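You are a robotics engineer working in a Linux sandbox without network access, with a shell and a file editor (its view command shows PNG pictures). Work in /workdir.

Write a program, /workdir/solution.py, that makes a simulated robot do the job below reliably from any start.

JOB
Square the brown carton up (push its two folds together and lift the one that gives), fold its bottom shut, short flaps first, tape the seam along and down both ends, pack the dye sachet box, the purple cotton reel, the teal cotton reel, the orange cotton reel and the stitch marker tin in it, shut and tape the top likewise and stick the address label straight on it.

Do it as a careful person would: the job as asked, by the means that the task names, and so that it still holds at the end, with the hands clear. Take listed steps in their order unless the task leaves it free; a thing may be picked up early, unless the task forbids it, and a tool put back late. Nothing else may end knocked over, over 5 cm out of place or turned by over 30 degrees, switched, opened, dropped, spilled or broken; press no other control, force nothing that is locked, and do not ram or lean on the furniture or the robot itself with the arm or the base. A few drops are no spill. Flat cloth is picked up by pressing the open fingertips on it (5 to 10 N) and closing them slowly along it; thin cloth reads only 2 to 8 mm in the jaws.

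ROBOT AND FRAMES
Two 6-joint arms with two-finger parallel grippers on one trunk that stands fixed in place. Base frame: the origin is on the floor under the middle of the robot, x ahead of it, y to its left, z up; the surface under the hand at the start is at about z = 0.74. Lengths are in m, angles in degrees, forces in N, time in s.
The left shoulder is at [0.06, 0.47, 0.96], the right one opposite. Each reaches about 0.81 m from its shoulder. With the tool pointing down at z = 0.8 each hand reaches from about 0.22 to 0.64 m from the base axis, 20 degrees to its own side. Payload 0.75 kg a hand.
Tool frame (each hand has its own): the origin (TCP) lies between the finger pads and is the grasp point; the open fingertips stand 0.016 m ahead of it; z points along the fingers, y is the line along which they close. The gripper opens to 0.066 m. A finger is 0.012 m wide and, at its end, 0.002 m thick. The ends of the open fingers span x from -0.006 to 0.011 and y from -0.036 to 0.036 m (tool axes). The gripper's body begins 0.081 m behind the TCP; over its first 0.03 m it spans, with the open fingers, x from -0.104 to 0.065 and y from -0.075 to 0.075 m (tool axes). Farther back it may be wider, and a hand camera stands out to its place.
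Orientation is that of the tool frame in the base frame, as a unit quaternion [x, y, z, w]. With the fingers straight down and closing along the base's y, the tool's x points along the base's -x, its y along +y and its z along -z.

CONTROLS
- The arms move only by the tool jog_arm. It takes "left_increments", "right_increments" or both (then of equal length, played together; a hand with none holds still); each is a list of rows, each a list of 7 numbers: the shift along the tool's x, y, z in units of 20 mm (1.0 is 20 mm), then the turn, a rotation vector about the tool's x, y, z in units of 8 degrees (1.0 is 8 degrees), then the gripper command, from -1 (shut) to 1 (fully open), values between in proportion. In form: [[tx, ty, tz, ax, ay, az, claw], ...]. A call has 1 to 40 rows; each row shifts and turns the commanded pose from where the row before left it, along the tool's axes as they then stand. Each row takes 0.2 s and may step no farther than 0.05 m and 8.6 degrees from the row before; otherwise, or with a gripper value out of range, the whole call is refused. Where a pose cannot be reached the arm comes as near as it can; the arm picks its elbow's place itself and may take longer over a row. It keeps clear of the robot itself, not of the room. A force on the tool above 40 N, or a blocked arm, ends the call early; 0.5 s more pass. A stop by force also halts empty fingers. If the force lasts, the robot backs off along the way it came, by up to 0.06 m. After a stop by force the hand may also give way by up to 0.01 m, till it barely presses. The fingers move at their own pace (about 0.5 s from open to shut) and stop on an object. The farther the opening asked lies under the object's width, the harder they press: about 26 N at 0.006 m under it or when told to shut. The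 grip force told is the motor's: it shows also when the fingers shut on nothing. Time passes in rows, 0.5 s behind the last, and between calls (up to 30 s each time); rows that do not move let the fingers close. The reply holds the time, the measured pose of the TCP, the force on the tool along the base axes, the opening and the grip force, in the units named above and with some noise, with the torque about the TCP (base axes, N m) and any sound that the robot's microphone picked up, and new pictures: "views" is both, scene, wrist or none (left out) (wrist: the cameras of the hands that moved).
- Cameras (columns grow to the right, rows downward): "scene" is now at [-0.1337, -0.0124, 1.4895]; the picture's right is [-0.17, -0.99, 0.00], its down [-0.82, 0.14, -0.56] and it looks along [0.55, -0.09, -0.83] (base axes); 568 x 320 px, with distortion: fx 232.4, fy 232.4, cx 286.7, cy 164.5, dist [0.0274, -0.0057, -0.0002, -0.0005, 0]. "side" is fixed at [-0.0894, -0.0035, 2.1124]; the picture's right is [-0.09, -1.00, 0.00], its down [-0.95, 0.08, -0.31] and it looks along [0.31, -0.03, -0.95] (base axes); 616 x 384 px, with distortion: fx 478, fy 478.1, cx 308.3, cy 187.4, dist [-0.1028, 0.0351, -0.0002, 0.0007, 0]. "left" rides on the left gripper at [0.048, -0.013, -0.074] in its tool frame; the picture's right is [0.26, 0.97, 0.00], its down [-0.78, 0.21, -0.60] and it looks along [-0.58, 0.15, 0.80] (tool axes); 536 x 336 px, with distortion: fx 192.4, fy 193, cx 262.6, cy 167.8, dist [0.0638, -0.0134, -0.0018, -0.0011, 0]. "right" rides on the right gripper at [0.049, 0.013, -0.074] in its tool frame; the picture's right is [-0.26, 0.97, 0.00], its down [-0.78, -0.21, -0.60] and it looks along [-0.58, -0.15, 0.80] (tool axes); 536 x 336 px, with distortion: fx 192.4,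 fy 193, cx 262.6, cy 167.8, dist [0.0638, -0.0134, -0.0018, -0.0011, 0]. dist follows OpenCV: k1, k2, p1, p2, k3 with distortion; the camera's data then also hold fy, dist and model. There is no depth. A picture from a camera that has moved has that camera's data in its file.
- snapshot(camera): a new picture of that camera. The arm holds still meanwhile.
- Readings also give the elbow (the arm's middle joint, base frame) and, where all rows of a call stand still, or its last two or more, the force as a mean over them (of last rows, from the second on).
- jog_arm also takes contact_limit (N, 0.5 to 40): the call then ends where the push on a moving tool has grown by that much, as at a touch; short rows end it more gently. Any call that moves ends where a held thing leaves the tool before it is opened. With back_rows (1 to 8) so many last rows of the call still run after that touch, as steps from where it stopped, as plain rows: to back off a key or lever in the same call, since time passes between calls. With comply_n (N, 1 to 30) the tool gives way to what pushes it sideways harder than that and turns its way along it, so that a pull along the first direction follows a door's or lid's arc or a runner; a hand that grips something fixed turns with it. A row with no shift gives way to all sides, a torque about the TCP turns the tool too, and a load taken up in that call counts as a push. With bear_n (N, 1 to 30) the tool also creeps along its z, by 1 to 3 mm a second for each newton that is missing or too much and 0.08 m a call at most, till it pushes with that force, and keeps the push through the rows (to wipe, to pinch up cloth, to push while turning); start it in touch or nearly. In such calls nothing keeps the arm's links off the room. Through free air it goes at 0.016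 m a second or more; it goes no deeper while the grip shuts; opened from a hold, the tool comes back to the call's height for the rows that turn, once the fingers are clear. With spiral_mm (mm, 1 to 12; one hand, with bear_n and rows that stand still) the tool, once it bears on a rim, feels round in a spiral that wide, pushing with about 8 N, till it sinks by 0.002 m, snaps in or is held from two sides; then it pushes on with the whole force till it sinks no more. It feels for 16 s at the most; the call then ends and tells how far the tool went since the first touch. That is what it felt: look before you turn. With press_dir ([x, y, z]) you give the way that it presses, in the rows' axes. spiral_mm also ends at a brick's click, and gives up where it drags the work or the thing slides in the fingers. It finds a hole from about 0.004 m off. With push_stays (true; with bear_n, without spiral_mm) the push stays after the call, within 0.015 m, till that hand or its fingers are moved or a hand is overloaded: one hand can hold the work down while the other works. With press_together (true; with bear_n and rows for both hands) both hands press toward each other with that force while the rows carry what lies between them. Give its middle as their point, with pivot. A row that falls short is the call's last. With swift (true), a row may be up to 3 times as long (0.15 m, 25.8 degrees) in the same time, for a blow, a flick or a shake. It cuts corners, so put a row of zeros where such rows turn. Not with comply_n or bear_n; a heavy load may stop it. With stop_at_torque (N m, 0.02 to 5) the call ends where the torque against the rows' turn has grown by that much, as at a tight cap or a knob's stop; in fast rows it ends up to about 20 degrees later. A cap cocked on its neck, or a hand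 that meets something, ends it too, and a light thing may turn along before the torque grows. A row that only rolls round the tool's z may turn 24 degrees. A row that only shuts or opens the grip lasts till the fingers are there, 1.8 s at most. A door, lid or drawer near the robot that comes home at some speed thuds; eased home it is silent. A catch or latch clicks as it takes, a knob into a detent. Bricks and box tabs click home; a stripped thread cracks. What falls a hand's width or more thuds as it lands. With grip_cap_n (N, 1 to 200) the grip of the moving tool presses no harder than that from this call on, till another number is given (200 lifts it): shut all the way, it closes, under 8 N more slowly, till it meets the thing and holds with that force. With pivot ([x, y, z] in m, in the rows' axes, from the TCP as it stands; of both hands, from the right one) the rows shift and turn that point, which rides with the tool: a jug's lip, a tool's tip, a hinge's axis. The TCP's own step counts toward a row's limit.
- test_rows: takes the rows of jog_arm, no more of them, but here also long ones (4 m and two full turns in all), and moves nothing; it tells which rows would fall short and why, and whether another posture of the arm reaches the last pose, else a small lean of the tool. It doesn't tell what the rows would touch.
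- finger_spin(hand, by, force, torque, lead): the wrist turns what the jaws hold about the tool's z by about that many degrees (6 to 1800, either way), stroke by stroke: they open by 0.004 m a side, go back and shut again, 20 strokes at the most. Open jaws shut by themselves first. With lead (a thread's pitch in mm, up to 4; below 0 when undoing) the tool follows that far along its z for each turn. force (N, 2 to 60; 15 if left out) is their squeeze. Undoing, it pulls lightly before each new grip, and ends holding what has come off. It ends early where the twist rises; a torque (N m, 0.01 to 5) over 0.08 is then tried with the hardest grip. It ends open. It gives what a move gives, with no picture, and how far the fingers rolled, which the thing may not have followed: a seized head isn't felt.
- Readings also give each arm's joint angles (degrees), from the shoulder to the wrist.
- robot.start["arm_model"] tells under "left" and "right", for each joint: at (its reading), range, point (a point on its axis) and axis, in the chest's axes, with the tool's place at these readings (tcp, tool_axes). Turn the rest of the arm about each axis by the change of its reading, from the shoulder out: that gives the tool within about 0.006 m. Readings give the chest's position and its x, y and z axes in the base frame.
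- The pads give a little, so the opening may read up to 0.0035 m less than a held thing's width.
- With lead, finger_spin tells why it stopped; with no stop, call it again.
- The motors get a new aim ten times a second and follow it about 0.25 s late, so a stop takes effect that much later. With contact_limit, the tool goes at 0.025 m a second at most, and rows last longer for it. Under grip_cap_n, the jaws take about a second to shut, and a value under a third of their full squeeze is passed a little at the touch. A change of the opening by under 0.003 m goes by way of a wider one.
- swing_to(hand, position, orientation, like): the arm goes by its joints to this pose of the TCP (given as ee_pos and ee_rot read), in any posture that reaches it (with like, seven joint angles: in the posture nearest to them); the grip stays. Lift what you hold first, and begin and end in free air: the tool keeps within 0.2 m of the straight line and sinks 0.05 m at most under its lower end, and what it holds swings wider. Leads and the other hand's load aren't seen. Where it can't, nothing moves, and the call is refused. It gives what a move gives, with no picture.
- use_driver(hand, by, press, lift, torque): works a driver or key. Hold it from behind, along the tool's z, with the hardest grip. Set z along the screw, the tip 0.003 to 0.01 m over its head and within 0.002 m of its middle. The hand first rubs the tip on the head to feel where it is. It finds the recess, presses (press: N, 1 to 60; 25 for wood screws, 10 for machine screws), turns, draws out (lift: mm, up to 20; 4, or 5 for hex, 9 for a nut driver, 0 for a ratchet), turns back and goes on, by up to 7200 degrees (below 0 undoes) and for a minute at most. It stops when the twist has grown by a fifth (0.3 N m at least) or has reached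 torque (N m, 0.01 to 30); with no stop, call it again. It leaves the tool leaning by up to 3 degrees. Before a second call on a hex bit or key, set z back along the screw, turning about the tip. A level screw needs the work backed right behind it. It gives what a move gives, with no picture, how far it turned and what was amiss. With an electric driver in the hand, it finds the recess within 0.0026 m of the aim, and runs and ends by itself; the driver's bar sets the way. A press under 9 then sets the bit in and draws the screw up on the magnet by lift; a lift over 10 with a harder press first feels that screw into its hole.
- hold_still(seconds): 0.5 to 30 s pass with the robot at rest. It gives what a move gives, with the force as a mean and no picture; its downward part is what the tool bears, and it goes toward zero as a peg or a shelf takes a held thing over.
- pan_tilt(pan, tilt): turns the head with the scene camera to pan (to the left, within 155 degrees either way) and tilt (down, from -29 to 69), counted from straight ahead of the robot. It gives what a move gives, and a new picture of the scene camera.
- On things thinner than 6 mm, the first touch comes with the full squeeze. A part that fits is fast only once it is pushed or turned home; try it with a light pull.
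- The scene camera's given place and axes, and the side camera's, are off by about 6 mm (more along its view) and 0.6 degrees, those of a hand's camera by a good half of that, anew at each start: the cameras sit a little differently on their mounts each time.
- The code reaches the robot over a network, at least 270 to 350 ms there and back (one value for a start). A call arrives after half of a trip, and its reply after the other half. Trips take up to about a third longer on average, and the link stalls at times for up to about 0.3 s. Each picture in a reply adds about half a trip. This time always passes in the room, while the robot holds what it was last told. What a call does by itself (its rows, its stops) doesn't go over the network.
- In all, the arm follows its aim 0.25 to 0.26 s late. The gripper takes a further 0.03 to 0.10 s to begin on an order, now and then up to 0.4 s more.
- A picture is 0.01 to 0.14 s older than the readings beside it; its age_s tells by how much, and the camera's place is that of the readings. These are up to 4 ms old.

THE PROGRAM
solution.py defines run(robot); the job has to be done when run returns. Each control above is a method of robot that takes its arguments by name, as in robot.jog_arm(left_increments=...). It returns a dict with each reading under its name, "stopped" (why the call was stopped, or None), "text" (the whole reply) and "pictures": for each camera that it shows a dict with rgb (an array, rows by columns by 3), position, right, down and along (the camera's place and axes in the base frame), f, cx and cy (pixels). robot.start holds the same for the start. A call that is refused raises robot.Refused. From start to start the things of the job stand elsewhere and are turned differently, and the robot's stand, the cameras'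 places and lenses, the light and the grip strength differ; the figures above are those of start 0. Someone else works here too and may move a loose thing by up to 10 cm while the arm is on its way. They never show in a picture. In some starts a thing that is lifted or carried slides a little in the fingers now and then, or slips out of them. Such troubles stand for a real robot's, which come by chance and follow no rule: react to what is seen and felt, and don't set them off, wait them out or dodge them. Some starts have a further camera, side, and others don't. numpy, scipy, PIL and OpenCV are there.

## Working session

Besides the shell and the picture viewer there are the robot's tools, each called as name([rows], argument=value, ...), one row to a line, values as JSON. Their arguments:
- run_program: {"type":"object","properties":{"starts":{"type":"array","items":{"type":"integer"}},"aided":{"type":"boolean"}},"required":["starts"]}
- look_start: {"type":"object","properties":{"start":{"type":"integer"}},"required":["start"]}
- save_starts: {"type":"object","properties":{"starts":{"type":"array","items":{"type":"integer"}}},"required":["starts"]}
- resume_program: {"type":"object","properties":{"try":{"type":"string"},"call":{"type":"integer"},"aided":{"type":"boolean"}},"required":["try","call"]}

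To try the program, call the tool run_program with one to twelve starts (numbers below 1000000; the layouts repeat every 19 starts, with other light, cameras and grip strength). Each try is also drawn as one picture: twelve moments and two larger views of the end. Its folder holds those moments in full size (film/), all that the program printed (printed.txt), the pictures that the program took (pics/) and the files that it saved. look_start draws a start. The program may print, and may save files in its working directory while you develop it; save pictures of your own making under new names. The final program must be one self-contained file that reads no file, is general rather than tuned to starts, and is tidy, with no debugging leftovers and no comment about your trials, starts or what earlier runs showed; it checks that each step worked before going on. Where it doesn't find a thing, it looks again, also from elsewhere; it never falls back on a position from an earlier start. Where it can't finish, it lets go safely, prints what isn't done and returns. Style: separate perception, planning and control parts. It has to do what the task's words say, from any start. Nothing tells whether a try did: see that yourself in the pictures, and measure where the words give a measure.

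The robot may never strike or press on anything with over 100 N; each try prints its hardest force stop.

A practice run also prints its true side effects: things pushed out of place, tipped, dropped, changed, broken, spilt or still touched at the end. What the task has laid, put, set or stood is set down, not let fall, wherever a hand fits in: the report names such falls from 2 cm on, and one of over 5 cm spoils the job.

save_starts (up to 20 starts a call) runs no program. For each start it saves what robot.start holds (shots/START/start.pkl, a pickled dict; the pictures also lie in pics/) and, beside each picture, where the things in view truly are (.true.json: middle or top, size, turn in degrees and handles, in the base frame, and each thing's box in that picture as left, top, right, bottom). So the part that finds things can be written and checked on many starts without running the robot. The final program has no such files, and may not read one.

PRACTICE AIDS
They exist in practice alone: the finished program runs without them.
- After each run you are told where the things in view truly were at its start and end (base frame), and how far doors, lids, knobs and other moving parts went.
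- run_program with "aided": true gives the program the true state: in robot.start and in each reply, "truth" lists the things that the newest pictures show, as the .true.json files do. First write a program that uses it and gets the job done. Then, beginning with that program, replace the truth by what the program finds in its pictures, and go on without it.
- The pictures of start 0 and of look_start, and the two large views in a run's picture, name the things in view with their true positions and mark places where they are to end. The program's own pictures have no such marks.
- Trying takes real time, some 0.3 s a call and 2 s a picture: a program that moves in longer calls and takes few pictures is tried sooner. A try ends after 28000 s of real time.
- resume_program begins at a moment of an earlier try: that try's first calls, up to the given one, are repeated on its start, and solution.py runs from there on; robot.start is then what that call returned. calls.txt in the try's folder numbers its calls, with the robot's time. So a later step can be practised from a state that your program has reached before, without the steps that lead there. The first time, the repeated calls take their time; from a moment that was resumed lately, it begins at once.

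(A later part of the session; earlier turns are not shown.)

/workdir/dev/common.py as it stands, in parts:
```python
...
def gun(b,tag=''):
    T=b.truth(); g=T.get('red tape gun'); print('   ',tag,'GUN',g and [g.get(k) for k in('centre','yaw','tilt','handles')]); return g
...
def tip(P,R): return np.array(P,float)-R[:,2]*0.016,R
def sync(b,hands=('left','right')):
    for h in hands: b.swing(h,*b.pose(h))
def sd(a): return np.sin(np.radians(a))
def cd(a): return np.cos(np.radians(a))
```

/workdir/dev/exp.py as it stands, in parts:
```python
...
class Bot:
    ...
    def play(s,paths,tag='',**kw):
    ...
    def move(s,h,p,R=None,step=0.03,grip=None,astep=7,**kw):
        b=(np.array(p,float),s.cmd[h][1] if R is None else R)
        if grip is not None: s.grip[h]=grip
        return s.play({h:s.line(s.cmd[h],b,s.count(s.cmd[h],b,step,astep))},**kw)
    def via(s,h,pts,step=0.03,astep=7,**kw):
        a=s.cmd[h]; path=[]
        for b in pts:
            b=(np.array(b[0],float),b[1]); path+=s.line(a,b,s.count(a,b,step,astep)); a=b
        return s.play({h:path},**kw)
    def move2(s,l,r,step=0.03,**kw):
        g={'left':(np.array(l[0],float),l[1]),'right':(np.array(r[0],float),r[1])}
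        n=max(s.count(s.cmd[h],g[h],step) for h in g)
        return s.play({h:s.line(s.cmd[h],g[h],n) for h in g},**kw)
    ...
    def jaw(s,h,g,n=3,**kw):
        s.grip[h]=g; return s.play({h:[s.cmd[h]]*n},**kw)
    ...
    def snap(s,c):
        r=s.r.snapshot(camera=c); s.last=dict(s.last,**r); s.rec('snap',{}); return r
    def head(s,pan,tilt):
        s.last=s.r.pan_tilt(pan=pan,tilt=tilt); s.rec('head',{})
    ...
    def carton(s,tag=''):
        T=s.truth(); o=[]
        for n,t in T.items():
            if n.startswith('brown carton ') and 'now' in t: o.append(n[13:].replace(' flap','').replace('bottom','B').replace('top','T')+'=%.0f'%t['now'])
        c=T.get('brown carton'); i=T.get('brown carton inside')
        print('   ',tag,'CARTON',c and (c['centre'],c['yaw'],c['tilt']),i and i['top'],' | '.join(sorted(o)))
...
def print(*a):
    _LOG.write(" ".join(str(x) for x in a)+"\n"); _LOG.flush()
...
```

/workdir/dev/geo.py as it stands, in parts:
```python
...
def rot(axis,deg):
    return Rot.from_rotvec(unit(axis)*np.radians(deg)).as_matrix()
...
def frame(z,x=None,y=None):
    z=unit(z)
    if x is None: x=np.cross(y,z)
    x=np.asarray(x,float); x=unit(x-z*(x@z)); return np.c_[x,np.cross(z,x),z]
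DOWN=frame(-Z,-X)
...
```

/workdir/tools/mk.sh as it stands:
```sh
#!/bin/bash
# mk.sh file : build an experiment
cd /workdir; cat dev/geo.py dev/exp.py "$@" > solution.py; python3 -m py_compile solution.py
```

```bash
cd /workdir && python3 tools/last.py - 1 100 scene,side | grep -A1 -B1 -E "CARTON|STOP|UNR" | cut -c1-220
```

```text
5  t=72.0 r at [ 0.3923 -0.1263  0.9329] e [ 6.3 -2.4  2.5] r [ 0.4 -0.5 -0.8] F [-3.2, -4.2, 7.6] o 0.0 g 20.4
    100 CARTON ([0.316, -0.038, 0.866], -91.0, 90) [0.393, -0.039, 0.911] back B=-1 | back wall=93 | front B=-1 | left B=91 | left wall=87 | right B=97 | right T=-0 | right wall=87
6  t=73.8 l at [0.385  0.084  0.9939] e [ -1.    0.1 -16.5] r [1.5 1.5 0. ] F [0.8, -1.9, -4.8] o 0.0 g 20.7
6  t=73.8 r at [ 0.3863 -0.1766  1.0003] e [  0.3  -2.7 -10.1] r [-1.1  1.3 -0.2] F [0.8, 1.1, -6.2] o 0.0 g 20.3
    up CARTON ([0.308, -0.037, 0.866], -90.0, 90) [0.385, -0.037, 0.911] back B=-1 | back wall=93 | front B=-1 | left B=47 | left T=0 | left wall=87 | right B=51 | right wall=87
7  t=75.4 r at [ 0.3848 -0.2456  1.0077] e [-1.2 -0.6 -9.3] r [-0.6  1.1 -0.1] F [9.8, 4.9, 0.7] o 0.0 g 20.2
--
9  t=81.9 l at [0.3836 0.0394 0.8932] e [-2.4 -0.4 -6.8] r [0.5 0.3 0. ] F [-8.6, 11.5, 1.7] o 0.0 g 20.5
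    peak155 CARTON ([0.312, -0.024, 0.866], -89.0, 90) [0.389, -0.022, 0.911] back B=-1 | back wall=94 | front B=-2 | front T=1 | left B=140 | left T=0 | left wall=86 | right B=51
10  t=85.1 l at [0.3859 0.0463 0.9722] e [ -0.1   0.7 -14. ] r [1.2 1.2 0.1] F [0.7, -1.7, -4.2] o 0.0 g 20.5
    rel CARTON ([0.312, -0.017, 0.866], -90.0, 90) [0.389, -0.017, 0.911] back B=-1 | back wall=93 | front B=-1 | left B=90 | left T=0 | left wall=87 | right B=51 | right wall=87
11  t=86.5 l at [0.3855 0.0856 0.9972] e [ -0.5   1.7 -13.2] r [0.8 1.2 0.1] F [2.9, -1.4, -5.1] o 0.0 g 20.2
--
14  t=94.2 r at [ 0.3874 -0.1163  0.9301] e [ 1.4  7.9 22.6] r [ 2.3 -2.   0. ] F [-8.7, -8.1, 25.8] o 0.0 g 20.3
    peak140 CARTON ([0.32, -0.018, 0.867], -90.0, 90) [0.397, -0.018, 0.912] back B=-1 | back wall=93 | front B=-1 | left B=76 | left wall=87 | right B=93 | right T=-0 | right wall=87
15  t=97.2 r at [ 0.3845 -0.1374  0.9741] e [ -1.5  -1.8 -12.1] r [-1.1  1.4 -0.3] F [1.0, 1.2, -5.9] o 0.0 g 20.4
    rel CARTON ([0.313, -0.016, 0.866], -90.0, 90) [0.389, -0.016, 0.911] back B=-1 | back wall=93 | front B=-1 | left B=76 | left wall=87 | right B=51 | right T=-0 | right wall=87
16  t=98.4 l at [0.3851 0.1574 1.0046] e [ -0.9   2.4 -12.4] r [1.  1.7 0.1] F [5.0, -3.6, -1.5] o 0.0 g 20.4
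--
18  t=105.2 r at [ 0.3864 -0.1229  0.9295] e [ 0.4 16.  34.7] r [ 3.1 -2.9  1. ] F [-4.9, -2.3, 3.5] o 0.0005 g 1.0
  STOP stopped in row 23 (right hand): the force on the tool passed its limit at 43 N (the readings are from after the stop); the commanded pose is now the measured one
    peak170 CARTON ([0.32, -0.024, 0.872], -89.0, 90) [0.397, -0.025, 0.916] back B=-1 | back wall=92 | front B=1 | left B=76 | left wall=88 | right B=94 | right T=-0 | right wall=88
19  t=108.8 r at [ 0.3877 -0.1391  0.9792] e [ 1.7 -3.5 -7. ] r [-0.5  0.7 -0.4] F [0.5, 2.2, -5.2] o 0.0 g 0.0
    rel CARTON ([0.317, -0.018, 0.866], -89.0, 90) [0.393, -0.017, 0.911] back B=-1 | back wall=92 | front B=1 | left B=76 | left wall=88 | right B=55 | right T=-0 | right wall=88
20  t=110.6 r at [ 0.3869 -0.2481  1.011 ] e [ 0.9 -3.1 -6. ] r [-0.3  0.7 -0.7] F [4.8, 2.2, -3.6] o 0.0 g 0.0
```

View /workdir/view/a.png

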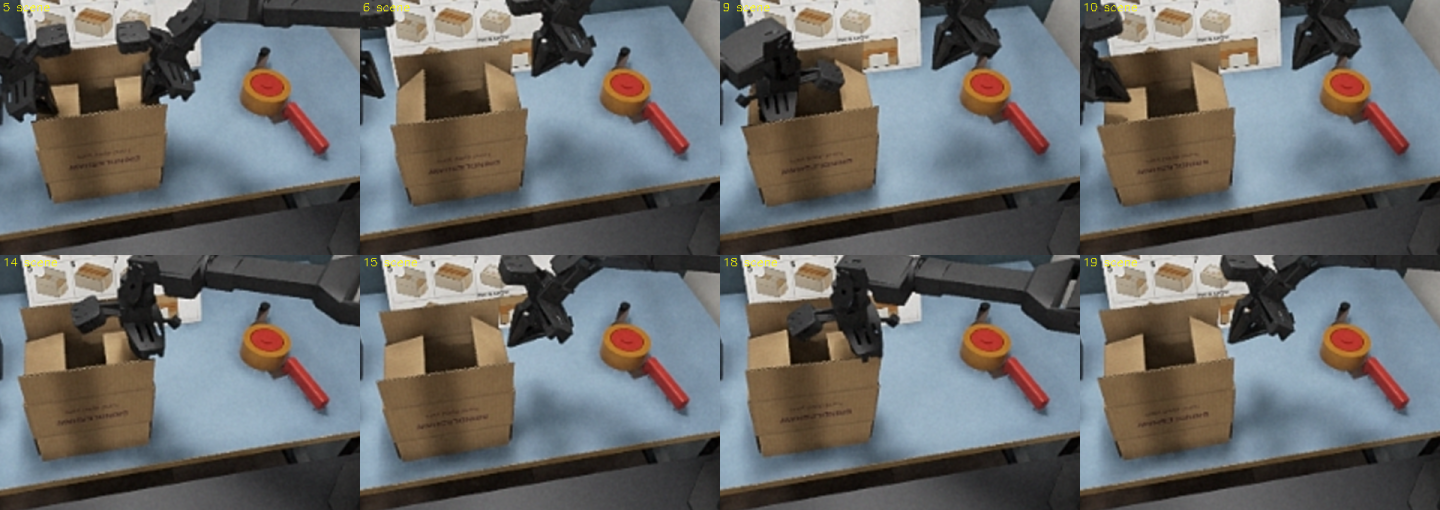

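```bash
cd /workdir && cat > dev/e11.py <<'E'
def go(b):
    sync(b)
    M=np.array([0.386,-0.045,0.917]); u=-Y; v=X
    HS=(('left',-1),('right',1))
    g=0.75; half=0.033*(g+1)/2
    b.grip={'left':g,'right':g}
    R=rot(u,10)@DOWN
    print(R)
    def at(s,d,z): return tip(M+s*u*(0.11-d+half)+Z*(z+0.005)+v*0.01,R)
    b.move2(at(-1,-0.04,0.04),at(1,-0.04,0.04),views='scene')
    P=[(-0.03,0.04),(-0.02,0.04),(-0.01,0.04),(0,0.04),(0.01,0.038),(0.02,0.034),(0.028,0.027),(0.034,0.018),(0.038,0.008),(0.04,-0.002),(0.038,-0.012),(0.035,-0.02),(0.032,-0.027)]
    b.play({h:[at(s,*w) for w in P] for h,s in HS},views='scene'); b.carton('down')
    b.play({h:[(*at(s,half+0.002,-0.027),gg) for gg in (0.5,0.2,-0.1,-0.4,-0.7,-1,-1,-1)] for h,s in HS},views='both'); b.carton('pinch')
    b.play({h:[(*at(s,half+0.002,-0.027),gg) for gg in (0,0.5,0.5)] for h,s in HS},views='scene'); b.carton('open')
    b.move2(at(-1,half,0.08),at(1,half,0.08),views='scene'); b.carton('up')
    b.move2(at(-1,-0.05,0.1),at(1,-0.05,0.1),views='scene'); b.carton('up')
    b.last=b.r.hold_still(seconds=10); b.snap('side'); b.carton('later')
E
tools/mk.sh dev/common.py dev/e11.py
```

```text
(no output)
```

resume_program(try="020_start15", call=29, aided=true)

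```text
start 15: the program ran to its end; ended at 92 s after 10 calls; force stops 0; side effects: none; picture: runs/023_start15/film.png
truly, at the start (base frame, m): brown carton middle [0.442, -0.045, 0.742], turned -90.0 degrees; dye sachet box middle [0.449, 0.183, 0.755], turned 10.0 degrees; brown carton inside top [0.397, -0.045, 0.818], turned -90.0 degrees; purple cotton reel middle [0.362, 0.306, 0.761], turned -159.0 degrees; teal cotton reel middle [0.337, 0.23, 0.761], turned -80.0 degrees; orange cotton reel middle [0.479, 0.308, 0.761], turned -128.0 degrees; stitch marker tin middle [0.38, 0.399, 0.753], turned 77.0 degrees; address label middle [0.562, 0.23, 0.815], turned -90.0 degrees; brown carton left bottom flap middle [0.357, -0.01, 0.748], turned to 0.0 degrees (shut 90.0, open 0.0); brown carton front bottom flap middle [0.353, -0.045, 0.742], turned to 0.0 degrees (shut 90.0, open 0.0); brown carton left wall middle [0.442, -0.01, 0.748], turned to 2.0 degrees (shut 90.0, open 0.0); brown carton back bottom flap middle [0.353, -0.195, 0.751], turned to 0.0 degrees (shut 90.0, open 0.0); brown carton left top flap middle [0.527, -0.01, 0.748], turned to 0.0 degrees (shut 90.0, open 0.0); brown carton back wall middle [0.442, -0.195, 0.751], turned to 178.0 degrees (shut 90.0, open 0.0); brown carton front top flap middle [0.531, -0.045, 0.742], turned to 0.0 degrees (shut 90.0, open 0.0); brown carton back top flap middle [0.531, -0.195, 0.751], turned to 0.0 degrees (shut 90.0, open 0.0)
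truly, at the end (base frame, m): brown carton middle [0.309, -0.043, 0.866], turned -91.0 degrees; dye sachet box middle [0.448, 0.206, 0.755], turned 10.0 degrees; brown carton inside top [0.385, -0.044, 0.911], turned -91.0 degrees; purple cotton reel middle [0.362, 0.306, 0.761], turned -159.0 degrees; teal cotton reel middle [0.337, 0.23, 0.761], turned -80.0 degrees; orange cotton reel middle [0.479, 0.308, 0.761], turned -128.0 degrees; stitch marker tin middle [0.38, 0.399, 0.753], turned 77.0 degrees; address label middle [0.562, 0.23, 0.815], turned -90.0 degrees; brown carton left bottom flap middle [0.386, 0.028, 0.909], turned to 97.0 degrees (shut 90.0, open 0.0); brown carton right bottom flap middle [0.385, -0.12, 0.909], turned to 97.0 degrees (shut 90.0, open 0.0); brown carton left wall middle [0.387, 0.066, 0.866], turned to 88.7 degrees (shut 90.0, open 0.0); brown carton right wall middle [0.384, -0.158, 0.866], turned to 88.7 degrees (shut 90.0, open 0.0); brown carton back bottom flap middle [0.462, -0.049, 0.955], turned to 0.0 degrees (shut 90.0, open 0.0); brown carton front bottom flap middle [0.308, -0.043, 0.955], turned to -0.5 degrees (shut 90.0, open 0.0); brown carton left top flap middle [0.387, 0.066, 0.782], turned to 0.0 degrees (shut 90.0, open 0.0); brown carton back wall middle [0.462, -0.049, 0.866], turned to 91.3 degrees (shut 90.0, open 0.0)
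truly, parts that move: brown carton left bottom flap turns from 90 (shut) to 0 (open) degrees: 0 at the start, 0 to 172 on the way, 97 at the end; brown carton front bottom flap turns from 90 (shut) to 0 (open) degrees: 0 at the start, -0.5 to 0 on the way, -0.5 at the end; brown carton left wall turns from 90 (shut) to 0 (open) degrees: 2 at the start, 2 to 90.6 on the way, 88.7 at the end; brown carton back bottom flap turns from 90 (shut) to 0 (open) degrees: 0 at the start, 0 to 0 on the way, 0 at the end; brown carton left top flap turns from 90 (shut) to 0 (open) degrees: 0 at the start, 0 to 0 on the way, 0 at the end; brown carton back wall turns from 90 (shut) to 0 (open) degrees: 178 at the start, 89.3 to 178 on the way, 91.3 at the end; brown carton front top flap turns from 90 (shut) to 0 (open) degrees: 0 at the start, 0 to 0 on the way, 0 at the end; brown carton back top flap turns from 90 (shut) to 0 (open) degrees: 0 at the start, 0 to 0 on the way, 0 at the end
```

```bash
cd /workdir && python3 tools/last.py - 1 100 scene,side,left,right | cut -c1-220
```

```text
/workdir/runs/023_start15
1 swing t=62.7 l at [0.3985 0.12   0.8662] e [-0.8  0.2 -2.2] r [ 0.2  0.3 -0. ] F [0.1, -0.9, 3.0] o 0.0659 g 0.2
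2 swing t=63.8 r at [ 0.403  -0.2198  0.8704] e [-0.4  0.  -1.4] r [-0.   0.2  0.1] F [0.0, 0.2, 3.6] o 0.0659 g 0.0
[[-0.9848  0.      0.1736]
 [ 0.      1.      0.    ]
 [-0.1736  0.     -0.9848]]
3  t=67.3 l at [0.3907 0.1344 0.9694] e [-2.5  0.5 -8.4] r [0.4 0.8 0.2] F [-6.5, 7.0, -2.3] o 0.0581 g 0.0
3  t=67.3 r at [ 0.3903 -0.2248  0.9692] e [-2.9 -0.9 -8.6] r [-0.2  0.9 -0.1] F [-6.4, -4.5, -1.6] o 0.0581 g 0.0
4  t=71.1 l at [0.3932 0.0627 0.9054] e [-0.   0.8 -5.4] r [0.4 0.4 0.3] F [4.5, -7.9, 5.1] o 0.0583 g 0.8
4  t=71.1 r at [ 0.3941 -0.1533  0.9052] e [ 0.9 -1.4 -5.6] r [-0.5  0.1 -0.5] F [1.7, 1.9, 8.0] o 0.0583 g 0.3
    down CARTON ([0.312, -0.042, 0.866], -92.0, 90) [0.389, -0.044, 0.911] back B=0 | back wall=91 | left B=133 | left T=0 | left wall=89 | right B=134 | right T=-0 | right wall=89
5  t=74.2 l at [0.3875 0.0616 0.901 ] e [-5.7 -1.4 -9.8] r [ 0.6  0.5 -0.4] F [0.9, -3.7, 1.2] o 0.0065 g 18.7
5  t=74.2 r at [ 0.3896 -0.152   0.9015] e [-3.6  1.  -9.3] r [-0.3  0.6 -0.5] F [-1.4, 1.0, 1.1] o 0.0073 g 17.4
    pinch CARTON ([0.309, -0.045, 0.866], -91.0, 90) [0.386, -0.046, 0.911] back B=0 | back wall=89 | left B=172 | left T=0 | left wall=91 | right B=172 | right T=-0 | right wall=91
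6  t=76.9 l at [0.3868 0.0605 0.9009] e [-6.4 -2.5 -9.9] r [ 0.4  0.6 -0.3] F [1.8, -4.2, 1.5] o 0.05 g 0.1
6  t=76.9 r at [ 0.3903 -0.1539  0.9015] e [-2.9 -0.9 -9.3] r [-0.7  0.7  0.2] F [-1.4, -1.0, 1.7] o 0.0497 g 1.1
    open CARTON ([0.309, -0.046, 0.866], -91.0, 90) [0.385, -0.047, 0.911] back B=0 | back wall=90 | left B=140 | left T=0 | left wall=90 | right B=142 | right T=-0 | right wall=90
7  t=78.7 l at [0.3923 0.0645 1.    ] e [ -0.9  -0.5 -17.8] r [ 1.5  1.3 -0.1] F [-0.5, 0.3, -4.1] o 0.0497 g 0.1
7  t=78.7 r at [ 0.3929 -0.155   1.0043] e [ -0.3   0.  -13.5] r [-1.2  0.9  0.2] F [0.7, 1.4, -5.5] o 0.0497 g 0.0
    up CARTON ([0.309, -0.043, 0.866], -91.0, 90) [0.385, -0.044, 0.911] back B=0 | back wall=91 | front B=-0 | left B=97 | left T=0 | left wall=89 | right B=97 | right wall=89
8  t=80.3 l at [0.3939 0.1435 1.0243] e [  0.7  -0.4 -13.5] r [ 1.3  1.4 -0. ] F [8.7, -9.7, 2.4] o 0.0497 g 0.0
8  t=80.3 r at [ 0.3936 -0.2331  1.0269] e [  0.4   0.8 -10.9] r [-0.9  1.1  0. ] F [8.7, 7.0, 2.7] o 0.0497 g 0.1
    up CARTON ([0.309, -0.043, 0.866], -91.0, 90) [0.385, -0.044, 0.911] back B=0 | back wall=91 | front B=-0 | left B=97 | left T=0 | left wall=89 | right B=97 | right wall=89
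    later CARTON ([0.309, -0.043, 0.866], -91.0, 90) [0.385, -0.044, 0.911] back B=0 | back wall=91 | front B=-0 | left B=97 | left T=0 | left wall=89 | right B=97 | right wall=89
```

View /workdir/view/a.png

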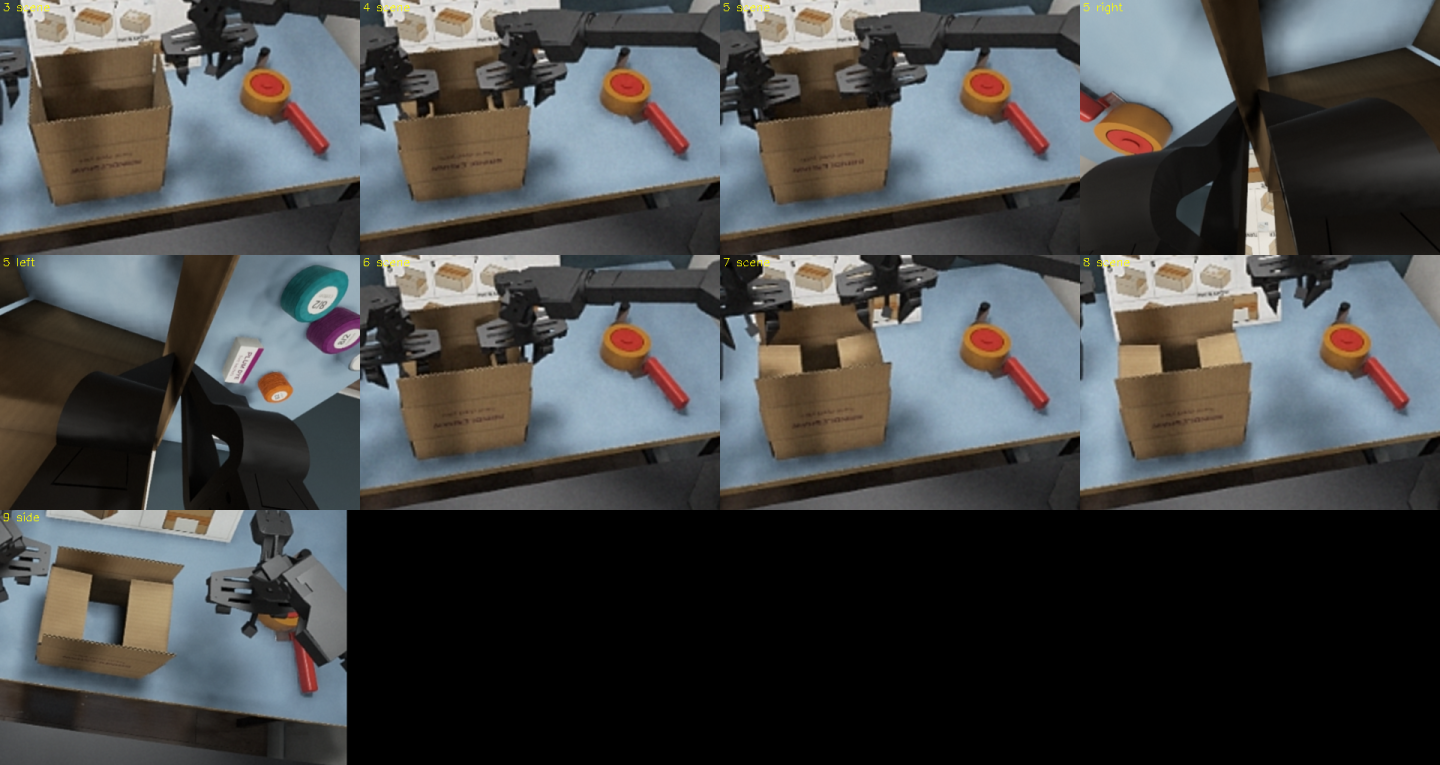

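```bash
cd /workdir
cat dev/e6.py dev/e7.py; tail -5 runs/023_start15/calls.txt | cut -c1-200; cat tools/last.py
```

```text
def go(b):
    b.head(-35,55)
    G=rot(Z,10); c=np.array([0.471,-0.456,0.769]); beta=45
    Rg=frame([np.sin(np.radians(beta)),0,-np.cos(np.radians(beta))],[-1,0,-1]); pg=np.array([-0.055,-0.017,-0.008])
    hand=lambda c,G:(c+G@pg,G@Rg)
    p,R=hand(c,G)
    b.via('right',[(p+Z*0.15,R),(p+Z*0.05,R)],views='wrist'); gun(b)
    b.move('right',p,R,step=0.01,views='wrist'); gun(b)
    b.jaw('right',-1,n=5,views='wrist'); gun(b)
    b.move('right',p+Z*0.08,step=0.01,views='both'); gun(b)
    b.move('right',p+Z*0.16,step=0.02)
    b.move('right',p+Z*0.15,step=0.005,views='both'); gun(b)
    def at(r,gamma):
        G=gunframe(gamma,-X); return hand(np.array(r)-G@ROLLER,G)
    b.move('right',*at([0.55,-0.42,0.85],45),astep=5,views='both'); gun(b)
def go(b):
    beta=45; b.Rg=frame([np.sin(np.radians(beta)),0,-np.cos(np.radians(beta))],[-1,0,-1])
    b.head(-35,45); b.snap('right')
    c,G=truegun(b); p,R=b.pose('right'); Rg=G.T@R; pg=G.T@(p-c)
    def at(r,gamma):
        G=gunframe(gamma,-X); return np.array(r)-G@ROLLER+G@pg,G@Rg
    def st(tag):
        t=truegun(b)
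        if t: print('    ',tag,'roller',t[0]+t[1]@ROLLER,'gamma %.1f'%np.degrees(np.arctan2(t[1][0,0],-t[1][2,0])),'g',t[1][:,2])
        others(b)
    st('start')
    RL=frame([0,-1,-1],[0,1,-1])
    b.move('left',tcp([0.44,0.055,0.80],RL),RL)
    b.move('left',tcp([0.44,0.055,0.742],RL),RL,step=0.01)
    for y,x0,g0,g1 in ((-0.035,0.47,15,15),(-0.2,0.46,-36,0)):
        b.move('right',*at([x0,y,0.83],g0)); st('hover')
        b.move('right',*at([x0,y,0.75],g0),step=0.006,views='scene'); st('down'); b.snap('left')
        b.move('right',*at([x0-0.03,y,0.75],g1),step=0.006,astep=4); st('drag')
        b.move('right',*at([x0-0.07,y,0.75],g1),step=0.006,views='scene'); st('drag')
        b.move('right',*at([x0-0.07,y,0.83],g1),step=0.006,views='scene'); st('up'); b.snap('left')
35 76.9 s jog_arm
36 78.7 s jog_arm
37 80.3 s jog_arm
38 91.2 s hold_still
39 91.6 s snapshot
# last.py [run] [first] : print log and make a montage of the pictures of a run
import sys,glob,os,pickle,numpy as np,cv2
runs=sorted(glob.glob('/workdir/runs/*'))
a=sys.argv[1:]
run=runs[-1] if not a or a[0]=='-' else glob.glob('/workdir/runs/'+a[0]+'*')[0]
first=int(a[1]) if len(a)>1 else 1
last=int(a[2]) if len(a)>2 else 10000
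print(run); os.system("rm -f /workdir/view/a.png")
on=False
for l in open(run+'/log.txt'):
    w=l.split(' ')[0]
    if w.isdigit(): on=first<=int(w)<=last
    if (on or first<=1) and 'stops so far' not in l: print(l.rstrip()[:230])
L=pickle.load(open(run+'/log.pkl','rb'))
ims=[]
def crop(p):
    im=p['rgb']
    return im
exec(open('/workdir/dev/geo.py').read())
cams=a[3].split(',') if len(a)>3 else ['scene','side','left','right']
for i,e in enumerate(L):
    if i<first or i>last or not e['pics']: continue
    for c,p in e['pics'].items():
        if c not in cams: continue
        im=p['rgb']
        if c in('scene','side'):
            C=Cam(p); u=C.project([0.38,-0.2,0.85]); s=C.K[0,0]/np.linalg.norm(C.pos-[0.38,-0.2,0.85])*0.36
            M=np.array([[240/s,0,240-u[0]*240/s],[0,240/s,170-u[1]*240/s]]); im=cv2.warpAffine(im,M,(480,340),flags=cv2.INTER_CUBIC)
        else: im=cv2.resize(im,(480,340),interpolation=cv2.INTER_AREA)
        im=im.copy(); cv2.putText(im,f'{i} {c}',(3,14),0,0.5,(255,255,0),1); ims.append(im)
if len(ims)>12: ims=[ims[i] for i in np.linspace(0,len(ims)-1,12).round().astype(int)]
if ims:
    n=4 if len(ims)>6 else 3
    while len(ims)%n: ims.append(ims[0]*0)
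    cv2.imwrite('/workdir/view/a.png',cv2.resize(np.vstack([np.hstack(ims[i:i+n]) for i in range(0,len(ims),n)]),None,fx=0.75 if n==4 else 1,fy=0.75 if n==4 else 1,interpolation=cv2.INTER_AREA)[...,::-1])
```

```bash
cd /workdir && cat > dev/e12.py <<'E'
def go(b):
    sync(b)
    M=np.array([0.385,-0.044,0.917]); u=-Y; v=X
    HS=(('left',-1),('right',1))
    def long(s,a,r,off=0.010):
        R=frame(-Z*0.8-s*u,s*u-Z*0.8)
        return tip(M+s*v*(0.076-r*sd(a)+off*cd(a))+Z*(r*cd(a)+0.006*sd(a)+0.005),R)
    b.grip={'left':-1,'right':-1}
    b.move2(long(-1,0,0.12,0.04),long(1,0,0.12,0.04))
    b.move2(long(-1,0,0.05,0.03),long(1,0,0.05,0.03))
    b.play({h:[long(s,a,0.05) for a in np.arange(0,91,7.5)] for h,s in HS},views='scene'); b.carton('long')
    b.move2(*[(b.cmd[h][0]+Z*0.09+s*u*0.08,b.cmd[h][1]) for h,s in HS],views='scene'); b.carton('up')
    b.grip={'left':1,'right':1}
    R=frame(-Z+u,-u-Z)
    b.move('left',*tip(M-u*0.07+Z*0.085,R))
    b.move('left',*tip(M-u*0.07+Z*0.006,R),step=0.008,views='scene'); b.carton('hold')
    b.head(-25,50)
    G=rot(Z,10); c=np.array([0.471,-0.456,0.769]); beta=45
    Rg=frame([np.sin(np.radians(beta)),0,-np.cos(np.radians(beta))],[-1,0,-1]); pg=np.array([-0.055,-0.017,-0.008])
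    p,R=c+G@pg,G@Rg
    b.via('right',[(b.cmd['right'][0]-Y*0.1,b.cmd['right'][1]),(p+Z*0.2,R),(p+Z*0.05,R)])
    b.move('right',p,R,step=0.01)
    b.jaw('right',-1,n=5)
    b.move('right',p+Z*0.08,step=0.01)
    b.move('right',p+Z*0.25,step=0.02,views='both'); gun(b); b.carton()
E
tools/mk.sh dev/common.py dev/e12.py
```

```text
(no output)
```

resume_program(try="023_start15", call=37, aided=true)

```text
start 15: the program ran to its end; ended at 115 s after 14 calls; force stops 0; side effects: yarn carton left bottom is still touched; yarn gun is still touched; yarn carton front bottom is still touched; picture: runs/024_start15/film.png
truly, at the start (base frame, m): brown carton middle [0.442, -0.045, 0.742], turned -90.0 degrees; dye sachet box middle [0.449, 0.183, 0.755], turned 10.0 degrees; brown carton inside top [0.397, -0.045, 0.818], turned -90.0 degrees; purple cotton reel middle [0.362, 0.306, 0.761], turned -159.0 degrees; teal cotton reel middle [0.337, 0.23, 0.761], turned -80.0 degrees; orange cotton reel middle [0.479, 0.308, 0.761], turned -128.0 degrees; stitch marker tin middle [0.38, 0.399, 0.753], turned 77.0 degrees; address label middle [0.562, 0.23, 0.815], turned -90.0 degrees; brown carton left bottom flap middle [0.357, -0.01, 0.748], turned to 0.0 degrees (shut 90.0, open 0.0); brown carton front bottom flap middle [0.353, -0.045, 0.742], turned to 0.0 degrees (shut 90.0, open 0.0); brown carton left wall middle [0.442, -0.01, 0.748], turned to 2.0 degrees (shut 90.0, open 0.0); brown carton back bottom flap middle [0.353, -0.195, 0.751], turned to 0.0 degrees (shut 90.0, open 0.0); brown carton left top flap middle [0.527, -0.01, 0.748], turned to 0.0 degrees (shut 90.0, open 0.0); brown carton back wall middle [0.442, -0.195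, 0.751], turned to 178.0 degrees (shut 90.0, open 0.0); brown carton front top flap middle [0.531, -0.045, 0.742], turned to 0.0 degrees (shut 90.0, open 0.0); brown carton back top flap middle [0.531, -0.195, 0.751], turned to 0.0 degrees (shut 90.0, open 0.0)
truly, at the end (base frame, m): brown carton middle [0.255, -0.032, 0.866], turned -104.0 degrees; dye sachet box middle [0.448, 0.206, 0.755], turned 10.0 degrees; purple cotton reel middle [0.362, 0.306, 0.761], turned -159.0 degrees; teal cotton reel middle [0.337, 0.23, 0.761], turned -80.0 degrees; orange cotton reel middle [0.479, 0.308, 0.761], turned -128.0 degrees; stitch marker tin middle [0.38, 0.399, 0.753], turned 77.0 degrees; address label middle [0.562, 0.23, 0.815], turned -90.0 degrees; brown carton left bottom flap middle [0.345, 0.019, 0.909], turned to 96.9 degrees (shut 90.0, open 0.0); red tape gun middle [0.457, -0.448, 0.996], turned 17.0 degrees; brown carton left wall middle [0.355, 0.055, 0.866], turned to 87.6 degrees (shut 90.0, open 0.0); brown carton back bottom flap middle [0.397, -0.073, 0.955], turned to 8.7 degrees (shut 90.0, open 0.0); brown carton front bottom flap middle [0.281, -0.039, 0.944], turned to 45.0 degrees (shut 90.0, open 0.0); brown carton back wall middle [0.403, -0.075, 0.866], turned to 92.4 degrees (shut 90.0, open 0.0); brown carton left top flap middle [0.355, 0.055, 0.781], turned to 0.0 degrees (shut 90.0, open 0.0); brown carton right bottom flap middle [0.313, -0.126, 0.909], turned to 96.9 degrees (shut 90.0, open 0.0); brown carton back top flap middle [0.402, -0.075, 0.778], turned to 0.6 degrees (shut 90.0, open 0.0)
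truly, parts that move: brown carton left bottom flap turns from 90 (shut) to 0 (open) degrees: 0 at the start, 0 to 172 on the way, 96.9 at the end; brown carton front bottom flap turns from 90 (shut) to 0 (open) degrees: 0 at the start, -0.5 to 87.2 on the way, 45 at the end; brown carton left wall turns from 90 (shut) to 0 (open) degrees: 2 at the start, 2 to 92.4 on the way, 87.6 at the end; brown carton back bottom flap turns from 90 (shut) to 0 (open) degrees: 0 at the start, 0 to 22.9 on the way, 8.7 at the end; brown carton left top flap turns from 90 (shut) to 0 (open) degrees: 0 at the start, 0 to 0 on the way, 0 at the end; brown carton back wall turns from 90 (shut) to 0 (open) degrees: 178 at the start, 87.6 to 178 on the way, 92.4 at the end; brown carton front top flap turns from 90 (shut) to 0 (open) degrees: 0 at the start, 0 to 12.4 on the way, 12.4 at the end; brown carton back top flap turns from 90 (shut) to 0 (open) degrees: 0 at the start, -1.5 to 0.6 on the way, 0.6 at the end
```

```bash
cd /workdir && python3 tools/last.py - 1 100 scene,side,left,right | cut -c1-220
```

```text
/workdir/runs/024_start15
1 swing t=81.5 l at [0.3934 0.1441 1.0207] e [-0.5  0.4 -3.6] r [ 0.5  0.3 -0.1] F [-3.4, 2.4, 0.0] o 0.0497 g 0.2
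2 swing t=82.5 r at [ 0.3929 -0.2335  1.0249] e [-0.1 -0.3 -2. ] r [-0.1  0.3 -0. ] F [0.5, 0.6, 2.3] o 0.0497 g 0.1
3  t=86.4 l at [ 0.2687 -0.031   1.0414] e [ -0.3   0.5 -10.6] r [ 1.1  0.3 -0.1] F [-5.5, 7.7, 0.0] o 0.0 g 19.3
3  t=86.4 r at [ 0.502  -0.0576  1.0381] e [  1.   -1.1 -13.9] r [-1.1  1.1  0.1] F [-11.9, -6.7, -3.7] o 0.0 g 14.4
4  t=87.8 l at [ 0.2793 -0.0287  0.9713] e [  0.3   2.8 -10.7] r [ 1.3  0.5 -0.1] F [1.2, -0.3, 3.9] o 0.0 g 19.1
4  t=87.8 r at [ 0.4901 -0.0583  0.965 ] e [ -0.9  -1.8 -17. ] r [-1.2  1.1  0.1] F [3.8, 1.9, 1.4] o 0.0 g 14.7
5  t=91.3 l at [ 0.3586 -0.0329  0.9365] e [-0.4 -1.4 -1.5] r [-0.1  0.1 -0.1] F [-0.6, 2.2, 6.4] o 0.0 g 19.1
5  t=91.3 r at [ 0.4404 -0.0751  0.9575] e [ 29.4 -18.6  19.5] r [ 2.   0.8 -5.7] F [5.9, -8.7, 28.5] o 0.0 g 14.3
    long CARTON ([0.291, -0.035, 0.865], -107.0, 90) [0.365, -0.058, 0.91] back B=23 | back wall=88 | front B=87 | front T=12 | left B=97 | left wall=92 | right B=97 | right wall=92
6  t=93.5 l at [0.3582 0.0515 1.0133] e [ -0.8   3.  -14.7] r [ 1.3  1.2 -0.2] F [7.8, -6.9, -1.9] o 0.0 g 18.8
6  t=93.5 r at [ 0.4105 -0.1371  1.0142] e [ -0.5  -0.6 -13.8] r [-0.9  1.3  0.2] F [9.0, 4.9, -3.3] o 0.0 g 14.2
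    up CARTON ([0.255, -0.03, 0.866], -107.0, 90) None back B=8 | back T=-2 | back wall=93 | front B=44 | left B=97 | left T=0 | left wall=87 | right B=97 | right wall=87
7  t=94.9 l at [0.3851 0.0392 1.003 ] e [  0.1   1.9 -10.3] r [ 0.7  0.9 -0. ] F [-7.4, 7.0, -2.0]
8  t=97.7 l at [0.3864 0.0386 0.9321] e [ 1.4  1.3 -2.2] r [-0.1  0.5  0.5] F [0.6, 1.4, 9.6]
    hold CARTON ([0.255, -0.032, 0.866], -104.0, 90) None back B=8 | back T=0 | back wall=92 | front B=45 | left B=97 | left T=0 | left wall=88 | right B=97 | right wall=88
10  t=104.8 r at [ 0.4144 -0.4812  0.8046] e [-5.4  1.1 -6.4] r [0.1 1.3 0.3] F [0.8, 0.6, 4.5]
11  t=106.8 r at [ 0.4177 -0.4818  0.7581] e [-2.1  0.5 -2.9] r [ 0.6  1.1 -0. ] F [-3.4, 1.7, 5.6]
12  t=109.0 r at [ 0.4184 -0.4841  0.7577] e [-1.4 -1.8 -3.3] r [ 0.6  0.8 -0. ] F [-3.1, -0.5, 5.1] o 0.0224 g 26.3
13  t=111.5 r at [ 0.4103 -0.4816  0.829 ] e [ -9.5   0.7 -12. ] r [-0.1  2.4  0.5] F [2.3, -1.0, -12.7] o 0.0224 g 26.1
14  t=114.1 r at [ 0.416  -0.4827  0.9978] e [ -3.8  -0.4 -13.2] r [-0.1  2.1  0.2] F [3.1, -1.6, -10.7] o 0.0224 g 26.4
     GUN [[0.458, -0.448, 0.996], 17.0, 8, [[0.374, -0.492, 1.009]]]
     CARTON ([0.255, -0.032, 0.866], -104.0, 90) None back B=9 | back T=1 | back wall=92 | front B=45 | left B=97 | left T=0 | left wall=88 | right B=97
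```

View /workdir/view/a.png

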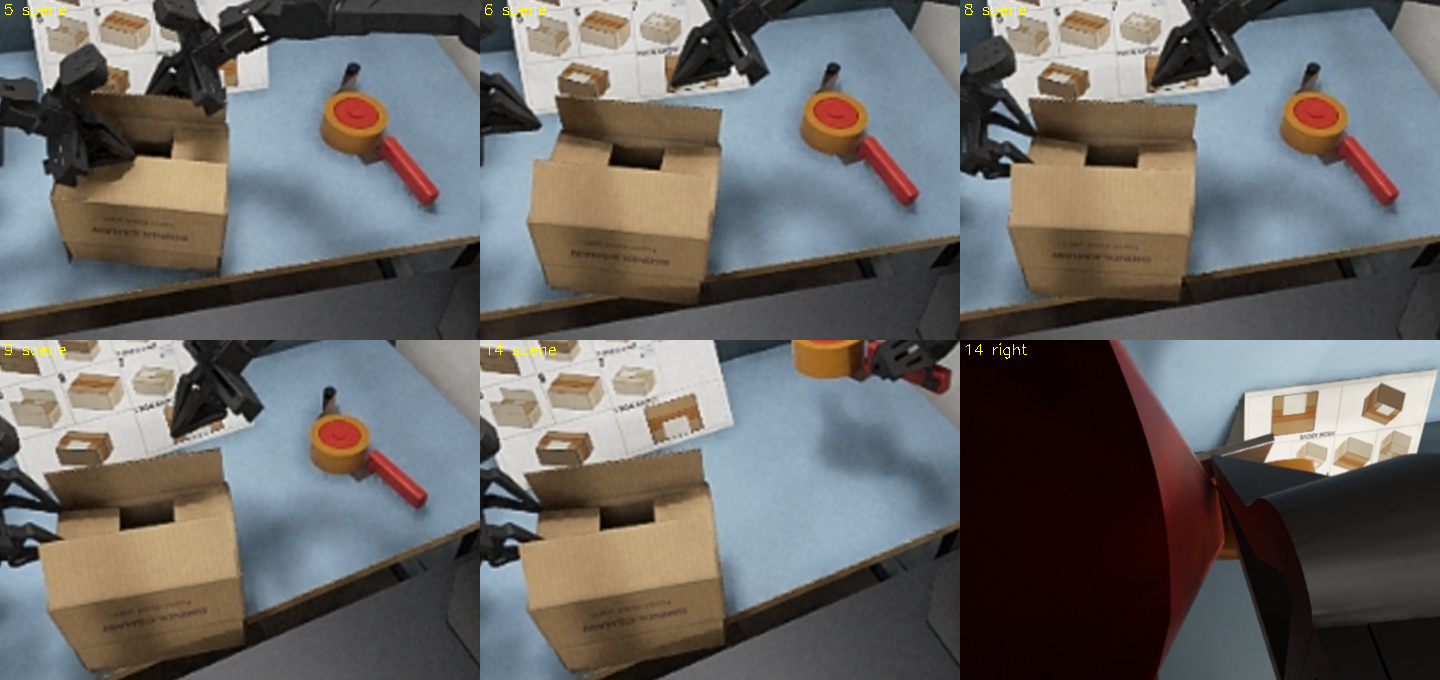

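```bash
cd /workdir && python3 - <<'E'
s=open('dev/e12.py').read()
s=s.replace("""        R=frame(-Z*0.8-s*u,s*u-Z*0.8)
""","""        R=rot(v,s*(33+17*a/90))@frame(-Z,s*u)
""").replace("long(-1,0,0.05,0.03),long(1,0,0.05,0.03)","long(-1,0,0.062,0.03),long(1,0,0.062,0.03)").replace("long(s,a,0.05) for a","long(s,a,0.062-0.01*a/90) for a")
open('dev/e12.py','w').write(s)
E
tools/mk.sh dev/common.py dev/e12.py
```

```text
(no output)
```

resume_program(try="023_start15", call=37, aided=true)

```text
start 15: the program ran to its end; ended at 114 s after 14 calls; force stops 0; side effects: yarn carton left bottom is still touched; yarn gun is still touched; yarn carton front bottom is still touched; picture: runs/025_start15/film.png
truly, at the start (base frame, m): brown carton middle [0.442, -0.045, 0.742], turned -90.0 degrees; dye sachet box middle [0.449, 0.183, 0.755], turned 10.0 degrees; brown carton inside top [0.397, -0.045, 0.818], turned -90.0 degrees; purple cotton reel middle [0.362, 0.306, 0.761], turned -159.0 degrees; teal cotton reel middle [0.337, 0.23, 0.761], turned -80.0 degrees; orange cotton reel middle [0.479, 0.308, 0.761], turned -128.0 degrees; stitch marker tin middle [0.38, 0.399, 0.753], turned 77.0 degrees; address label middle [0.562, 0.23, 0.815], turned -90.0 degrees; brown carton left bottom flap middle [0.357, -0.01, 0.748], turned to 0.0 degrees (shut 90.0, open 0.0); brown carton front bottom flap middle [0.353, -0.045, 0.742], turned to 0.0 degrees (shut 90.0, open 0.0); brown carton left wall middle [0.442, -0.01, 0.748], turned to 2.0 degrees (shut 90.0, open 0.0); brown carton back bottom flap middle [0.353, -0.195, 0.751], turned to 0.0 degrees (shut 90.0, open 0.0); brown carton left top flap middle [0.527, -0.01, 0.748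], turned to 0.0 degrees (shut 90.0, open 0.0); brown carton back wall middle [0.442, -0.195, 0.751], turned to 178.0 degrees (shut 90.0, open 0.0); brown carton front top flap middle [0.531, -0.045, 0.742], turned to 0.0 degrees (shut 90.0, open 0.0); brown carton back top flap middle [0.531, -0.195, 0.751], turned to 0.0 degrees (shut 90.0, open 0.0)
truly, at the end (base frame, m): brown carton middle [0.251, -0.024, 0.866], turned -96.0 degrees; dye sachet box middle [0.448, 0.206, 0.755], turned 10.0 degrees; brown carton inside top [0.327, -0.033, 0.911], turned -96.0 degrees; purple cotton reel middle [0.362, 0.306, 0.761], turned -159.0 degrees; teal cotton reel middle [0.337, 0.23, 0.761], turned -80.0 degrees; orange cotton reel middle [0.479, 0.308, 0.761], turned -128.0 degrees; stitch marker tin middle [0.38, 0.399, 0.753], turned 77.0 degrees; address label middle [0.562, 0.23, 0.815], turned -90.0 degrees; brown carton left bottom flap middle [0.333, 0.038, 0.907], turned to 99.7 degrees (shut 90.0, open 0.0); red tape gun middle [0.458, -0.447, 0.996], turned 17.0 degrees; brown carton left wall middle [0.339, 0.076, 0.867], turned to 87.4 degrees (shut 90.0, open 0.0); brown carton back bottom flap middle [0.385, -0.046, 0.952], turned to 27.6 degrees (shut 90.0, open 0.0); brown carton back wall middle [0.403, -0.047, 0.867], turned to 92.6 degrees (shut 90.0, open 0.0); brown carton front bottom flap middle [0.288, -0.029, 0.924], turned to 79.1 degrees (shut 90.0, open 0.0); brown carton right bottom flap middle [0.32, -0.11, 0.908], turned to 96.8 degrees (shut 90.0, open 0.0); brown carton back top flap middle [0.405, -0.047, 0.778], turned to -1.2 degrees (shut 90.0, open 0.0)
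truly, parts that move: brown carton left bottom flap turns from 90 (shut) to 0 (open) degrees: 0 at the start, 0 to 99.7 on the way, 99.7 at the end; brown carton front bottom flap turns from 90 (shut) to 0 (open) degrees: 0 at the start, -0.5 to 89.8 on the way, 79.1 at the end; brown carton left wall turns from 90 (shut) to 0 (open) degrees: 2 at the start, 2 to 91 on the way, 87.4 at the end; brown carton back bottom flap turns from 90 (shut) to 0 (open) degrees: 0 at the start, 0 to 53.7 on the way, 27.6 at the end; brown carton left top flap turns from 90 (shut) to 0 (open) degrees: 0 at the start, 0 to 0 on the way, 0 at the end; brown carton back wall turns from 90 (shut) to 0 (open) degrees: 178 at the start, 89.1 to 178 on the way, 92.6 at the end; brown carton front top flap turns from 90 (shut) to 0 (open) degrees: 0 at the start, 0 to 0 on the way, 0 at the end; brown carton back top flap turns from 90 (shut) to 0 (open) degrees: 0 at the start, -5.8 to 0.2 on the way, -1.2 at the end
```

```bash
cd /workdir && python3 tools/last.py - 5 9 scene,side,left,right | cut -c1-220
```

```text
/workdir/runs/025_start15
5  t=90.9 l at [ 0.3529 -0.0343  0.9342] e [-8.1 -2.6 -4.1] r [ 0.4  0.5 -0.7] F [-2.0, 2.4, 8.7] o 0.0 g 19.1
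5  t=90.9 r at [ 0.4289 -0.0679  0.945 ] e [ 19.9 -11.6   6.7] r [ 0.7 -1.2 -2.9] F [9.0, 0.8, 13.6] o 0.0 g 14.3
    long CARTON ([0.28, -0.038, 0.864], -100.0, 89) [0.355, -0.051, 0.91] back B=54 | back T=-6 | back wall=89 | front B=90 | left B=97 | left wall=91 | right B=97 | right wall=91
6  t=92.9 l at [0.361  0.0509 1.0134] e [  0.    2.6 -14.9] r [ 1.5  1.1 -0.1] F [7.9, -6.7, -1.5] o 0.0 g 18.8
6  t=92.9 r at [ 0.4078 -0.1368  1.0135] e [ -1.2  -0.5 -14.8] r [-1.   1.6 -0.3] F [5.5, 3.4, -4.6] o 0.0 g 14.2
    up CARTON ([0.26, -0.017, 0.866], -106.0, 90) [0.334, -0.038, 0.911] back B=28 | back wall=93 | front B=45 | left B=97 | left T=0 | left wall=87 | right B=97 | right wall=87
7  t=94.3 l at [0.3861 0.0398 1.0029] e [  1.1   2.5 -10.4] r [ 1.   0.8 -0.1] F [-7.5, 7.1, -2.0]
8  t=97.1 l at [0.3864 0.0395 0.9269] e [ 1.4  2.2 -7.4] r [0.5 0.9 0.6] F [2.6, 0.5, 6.5]
    hold CARTON ([0.252, -0.024, 0.865], -96.0, 89) [0.327, -0.033, 0.911] back B=28 | back wall=93 | front B=78 | left B=97 | left T=0 | left wall=87 | right B=97 | right wall=87
```

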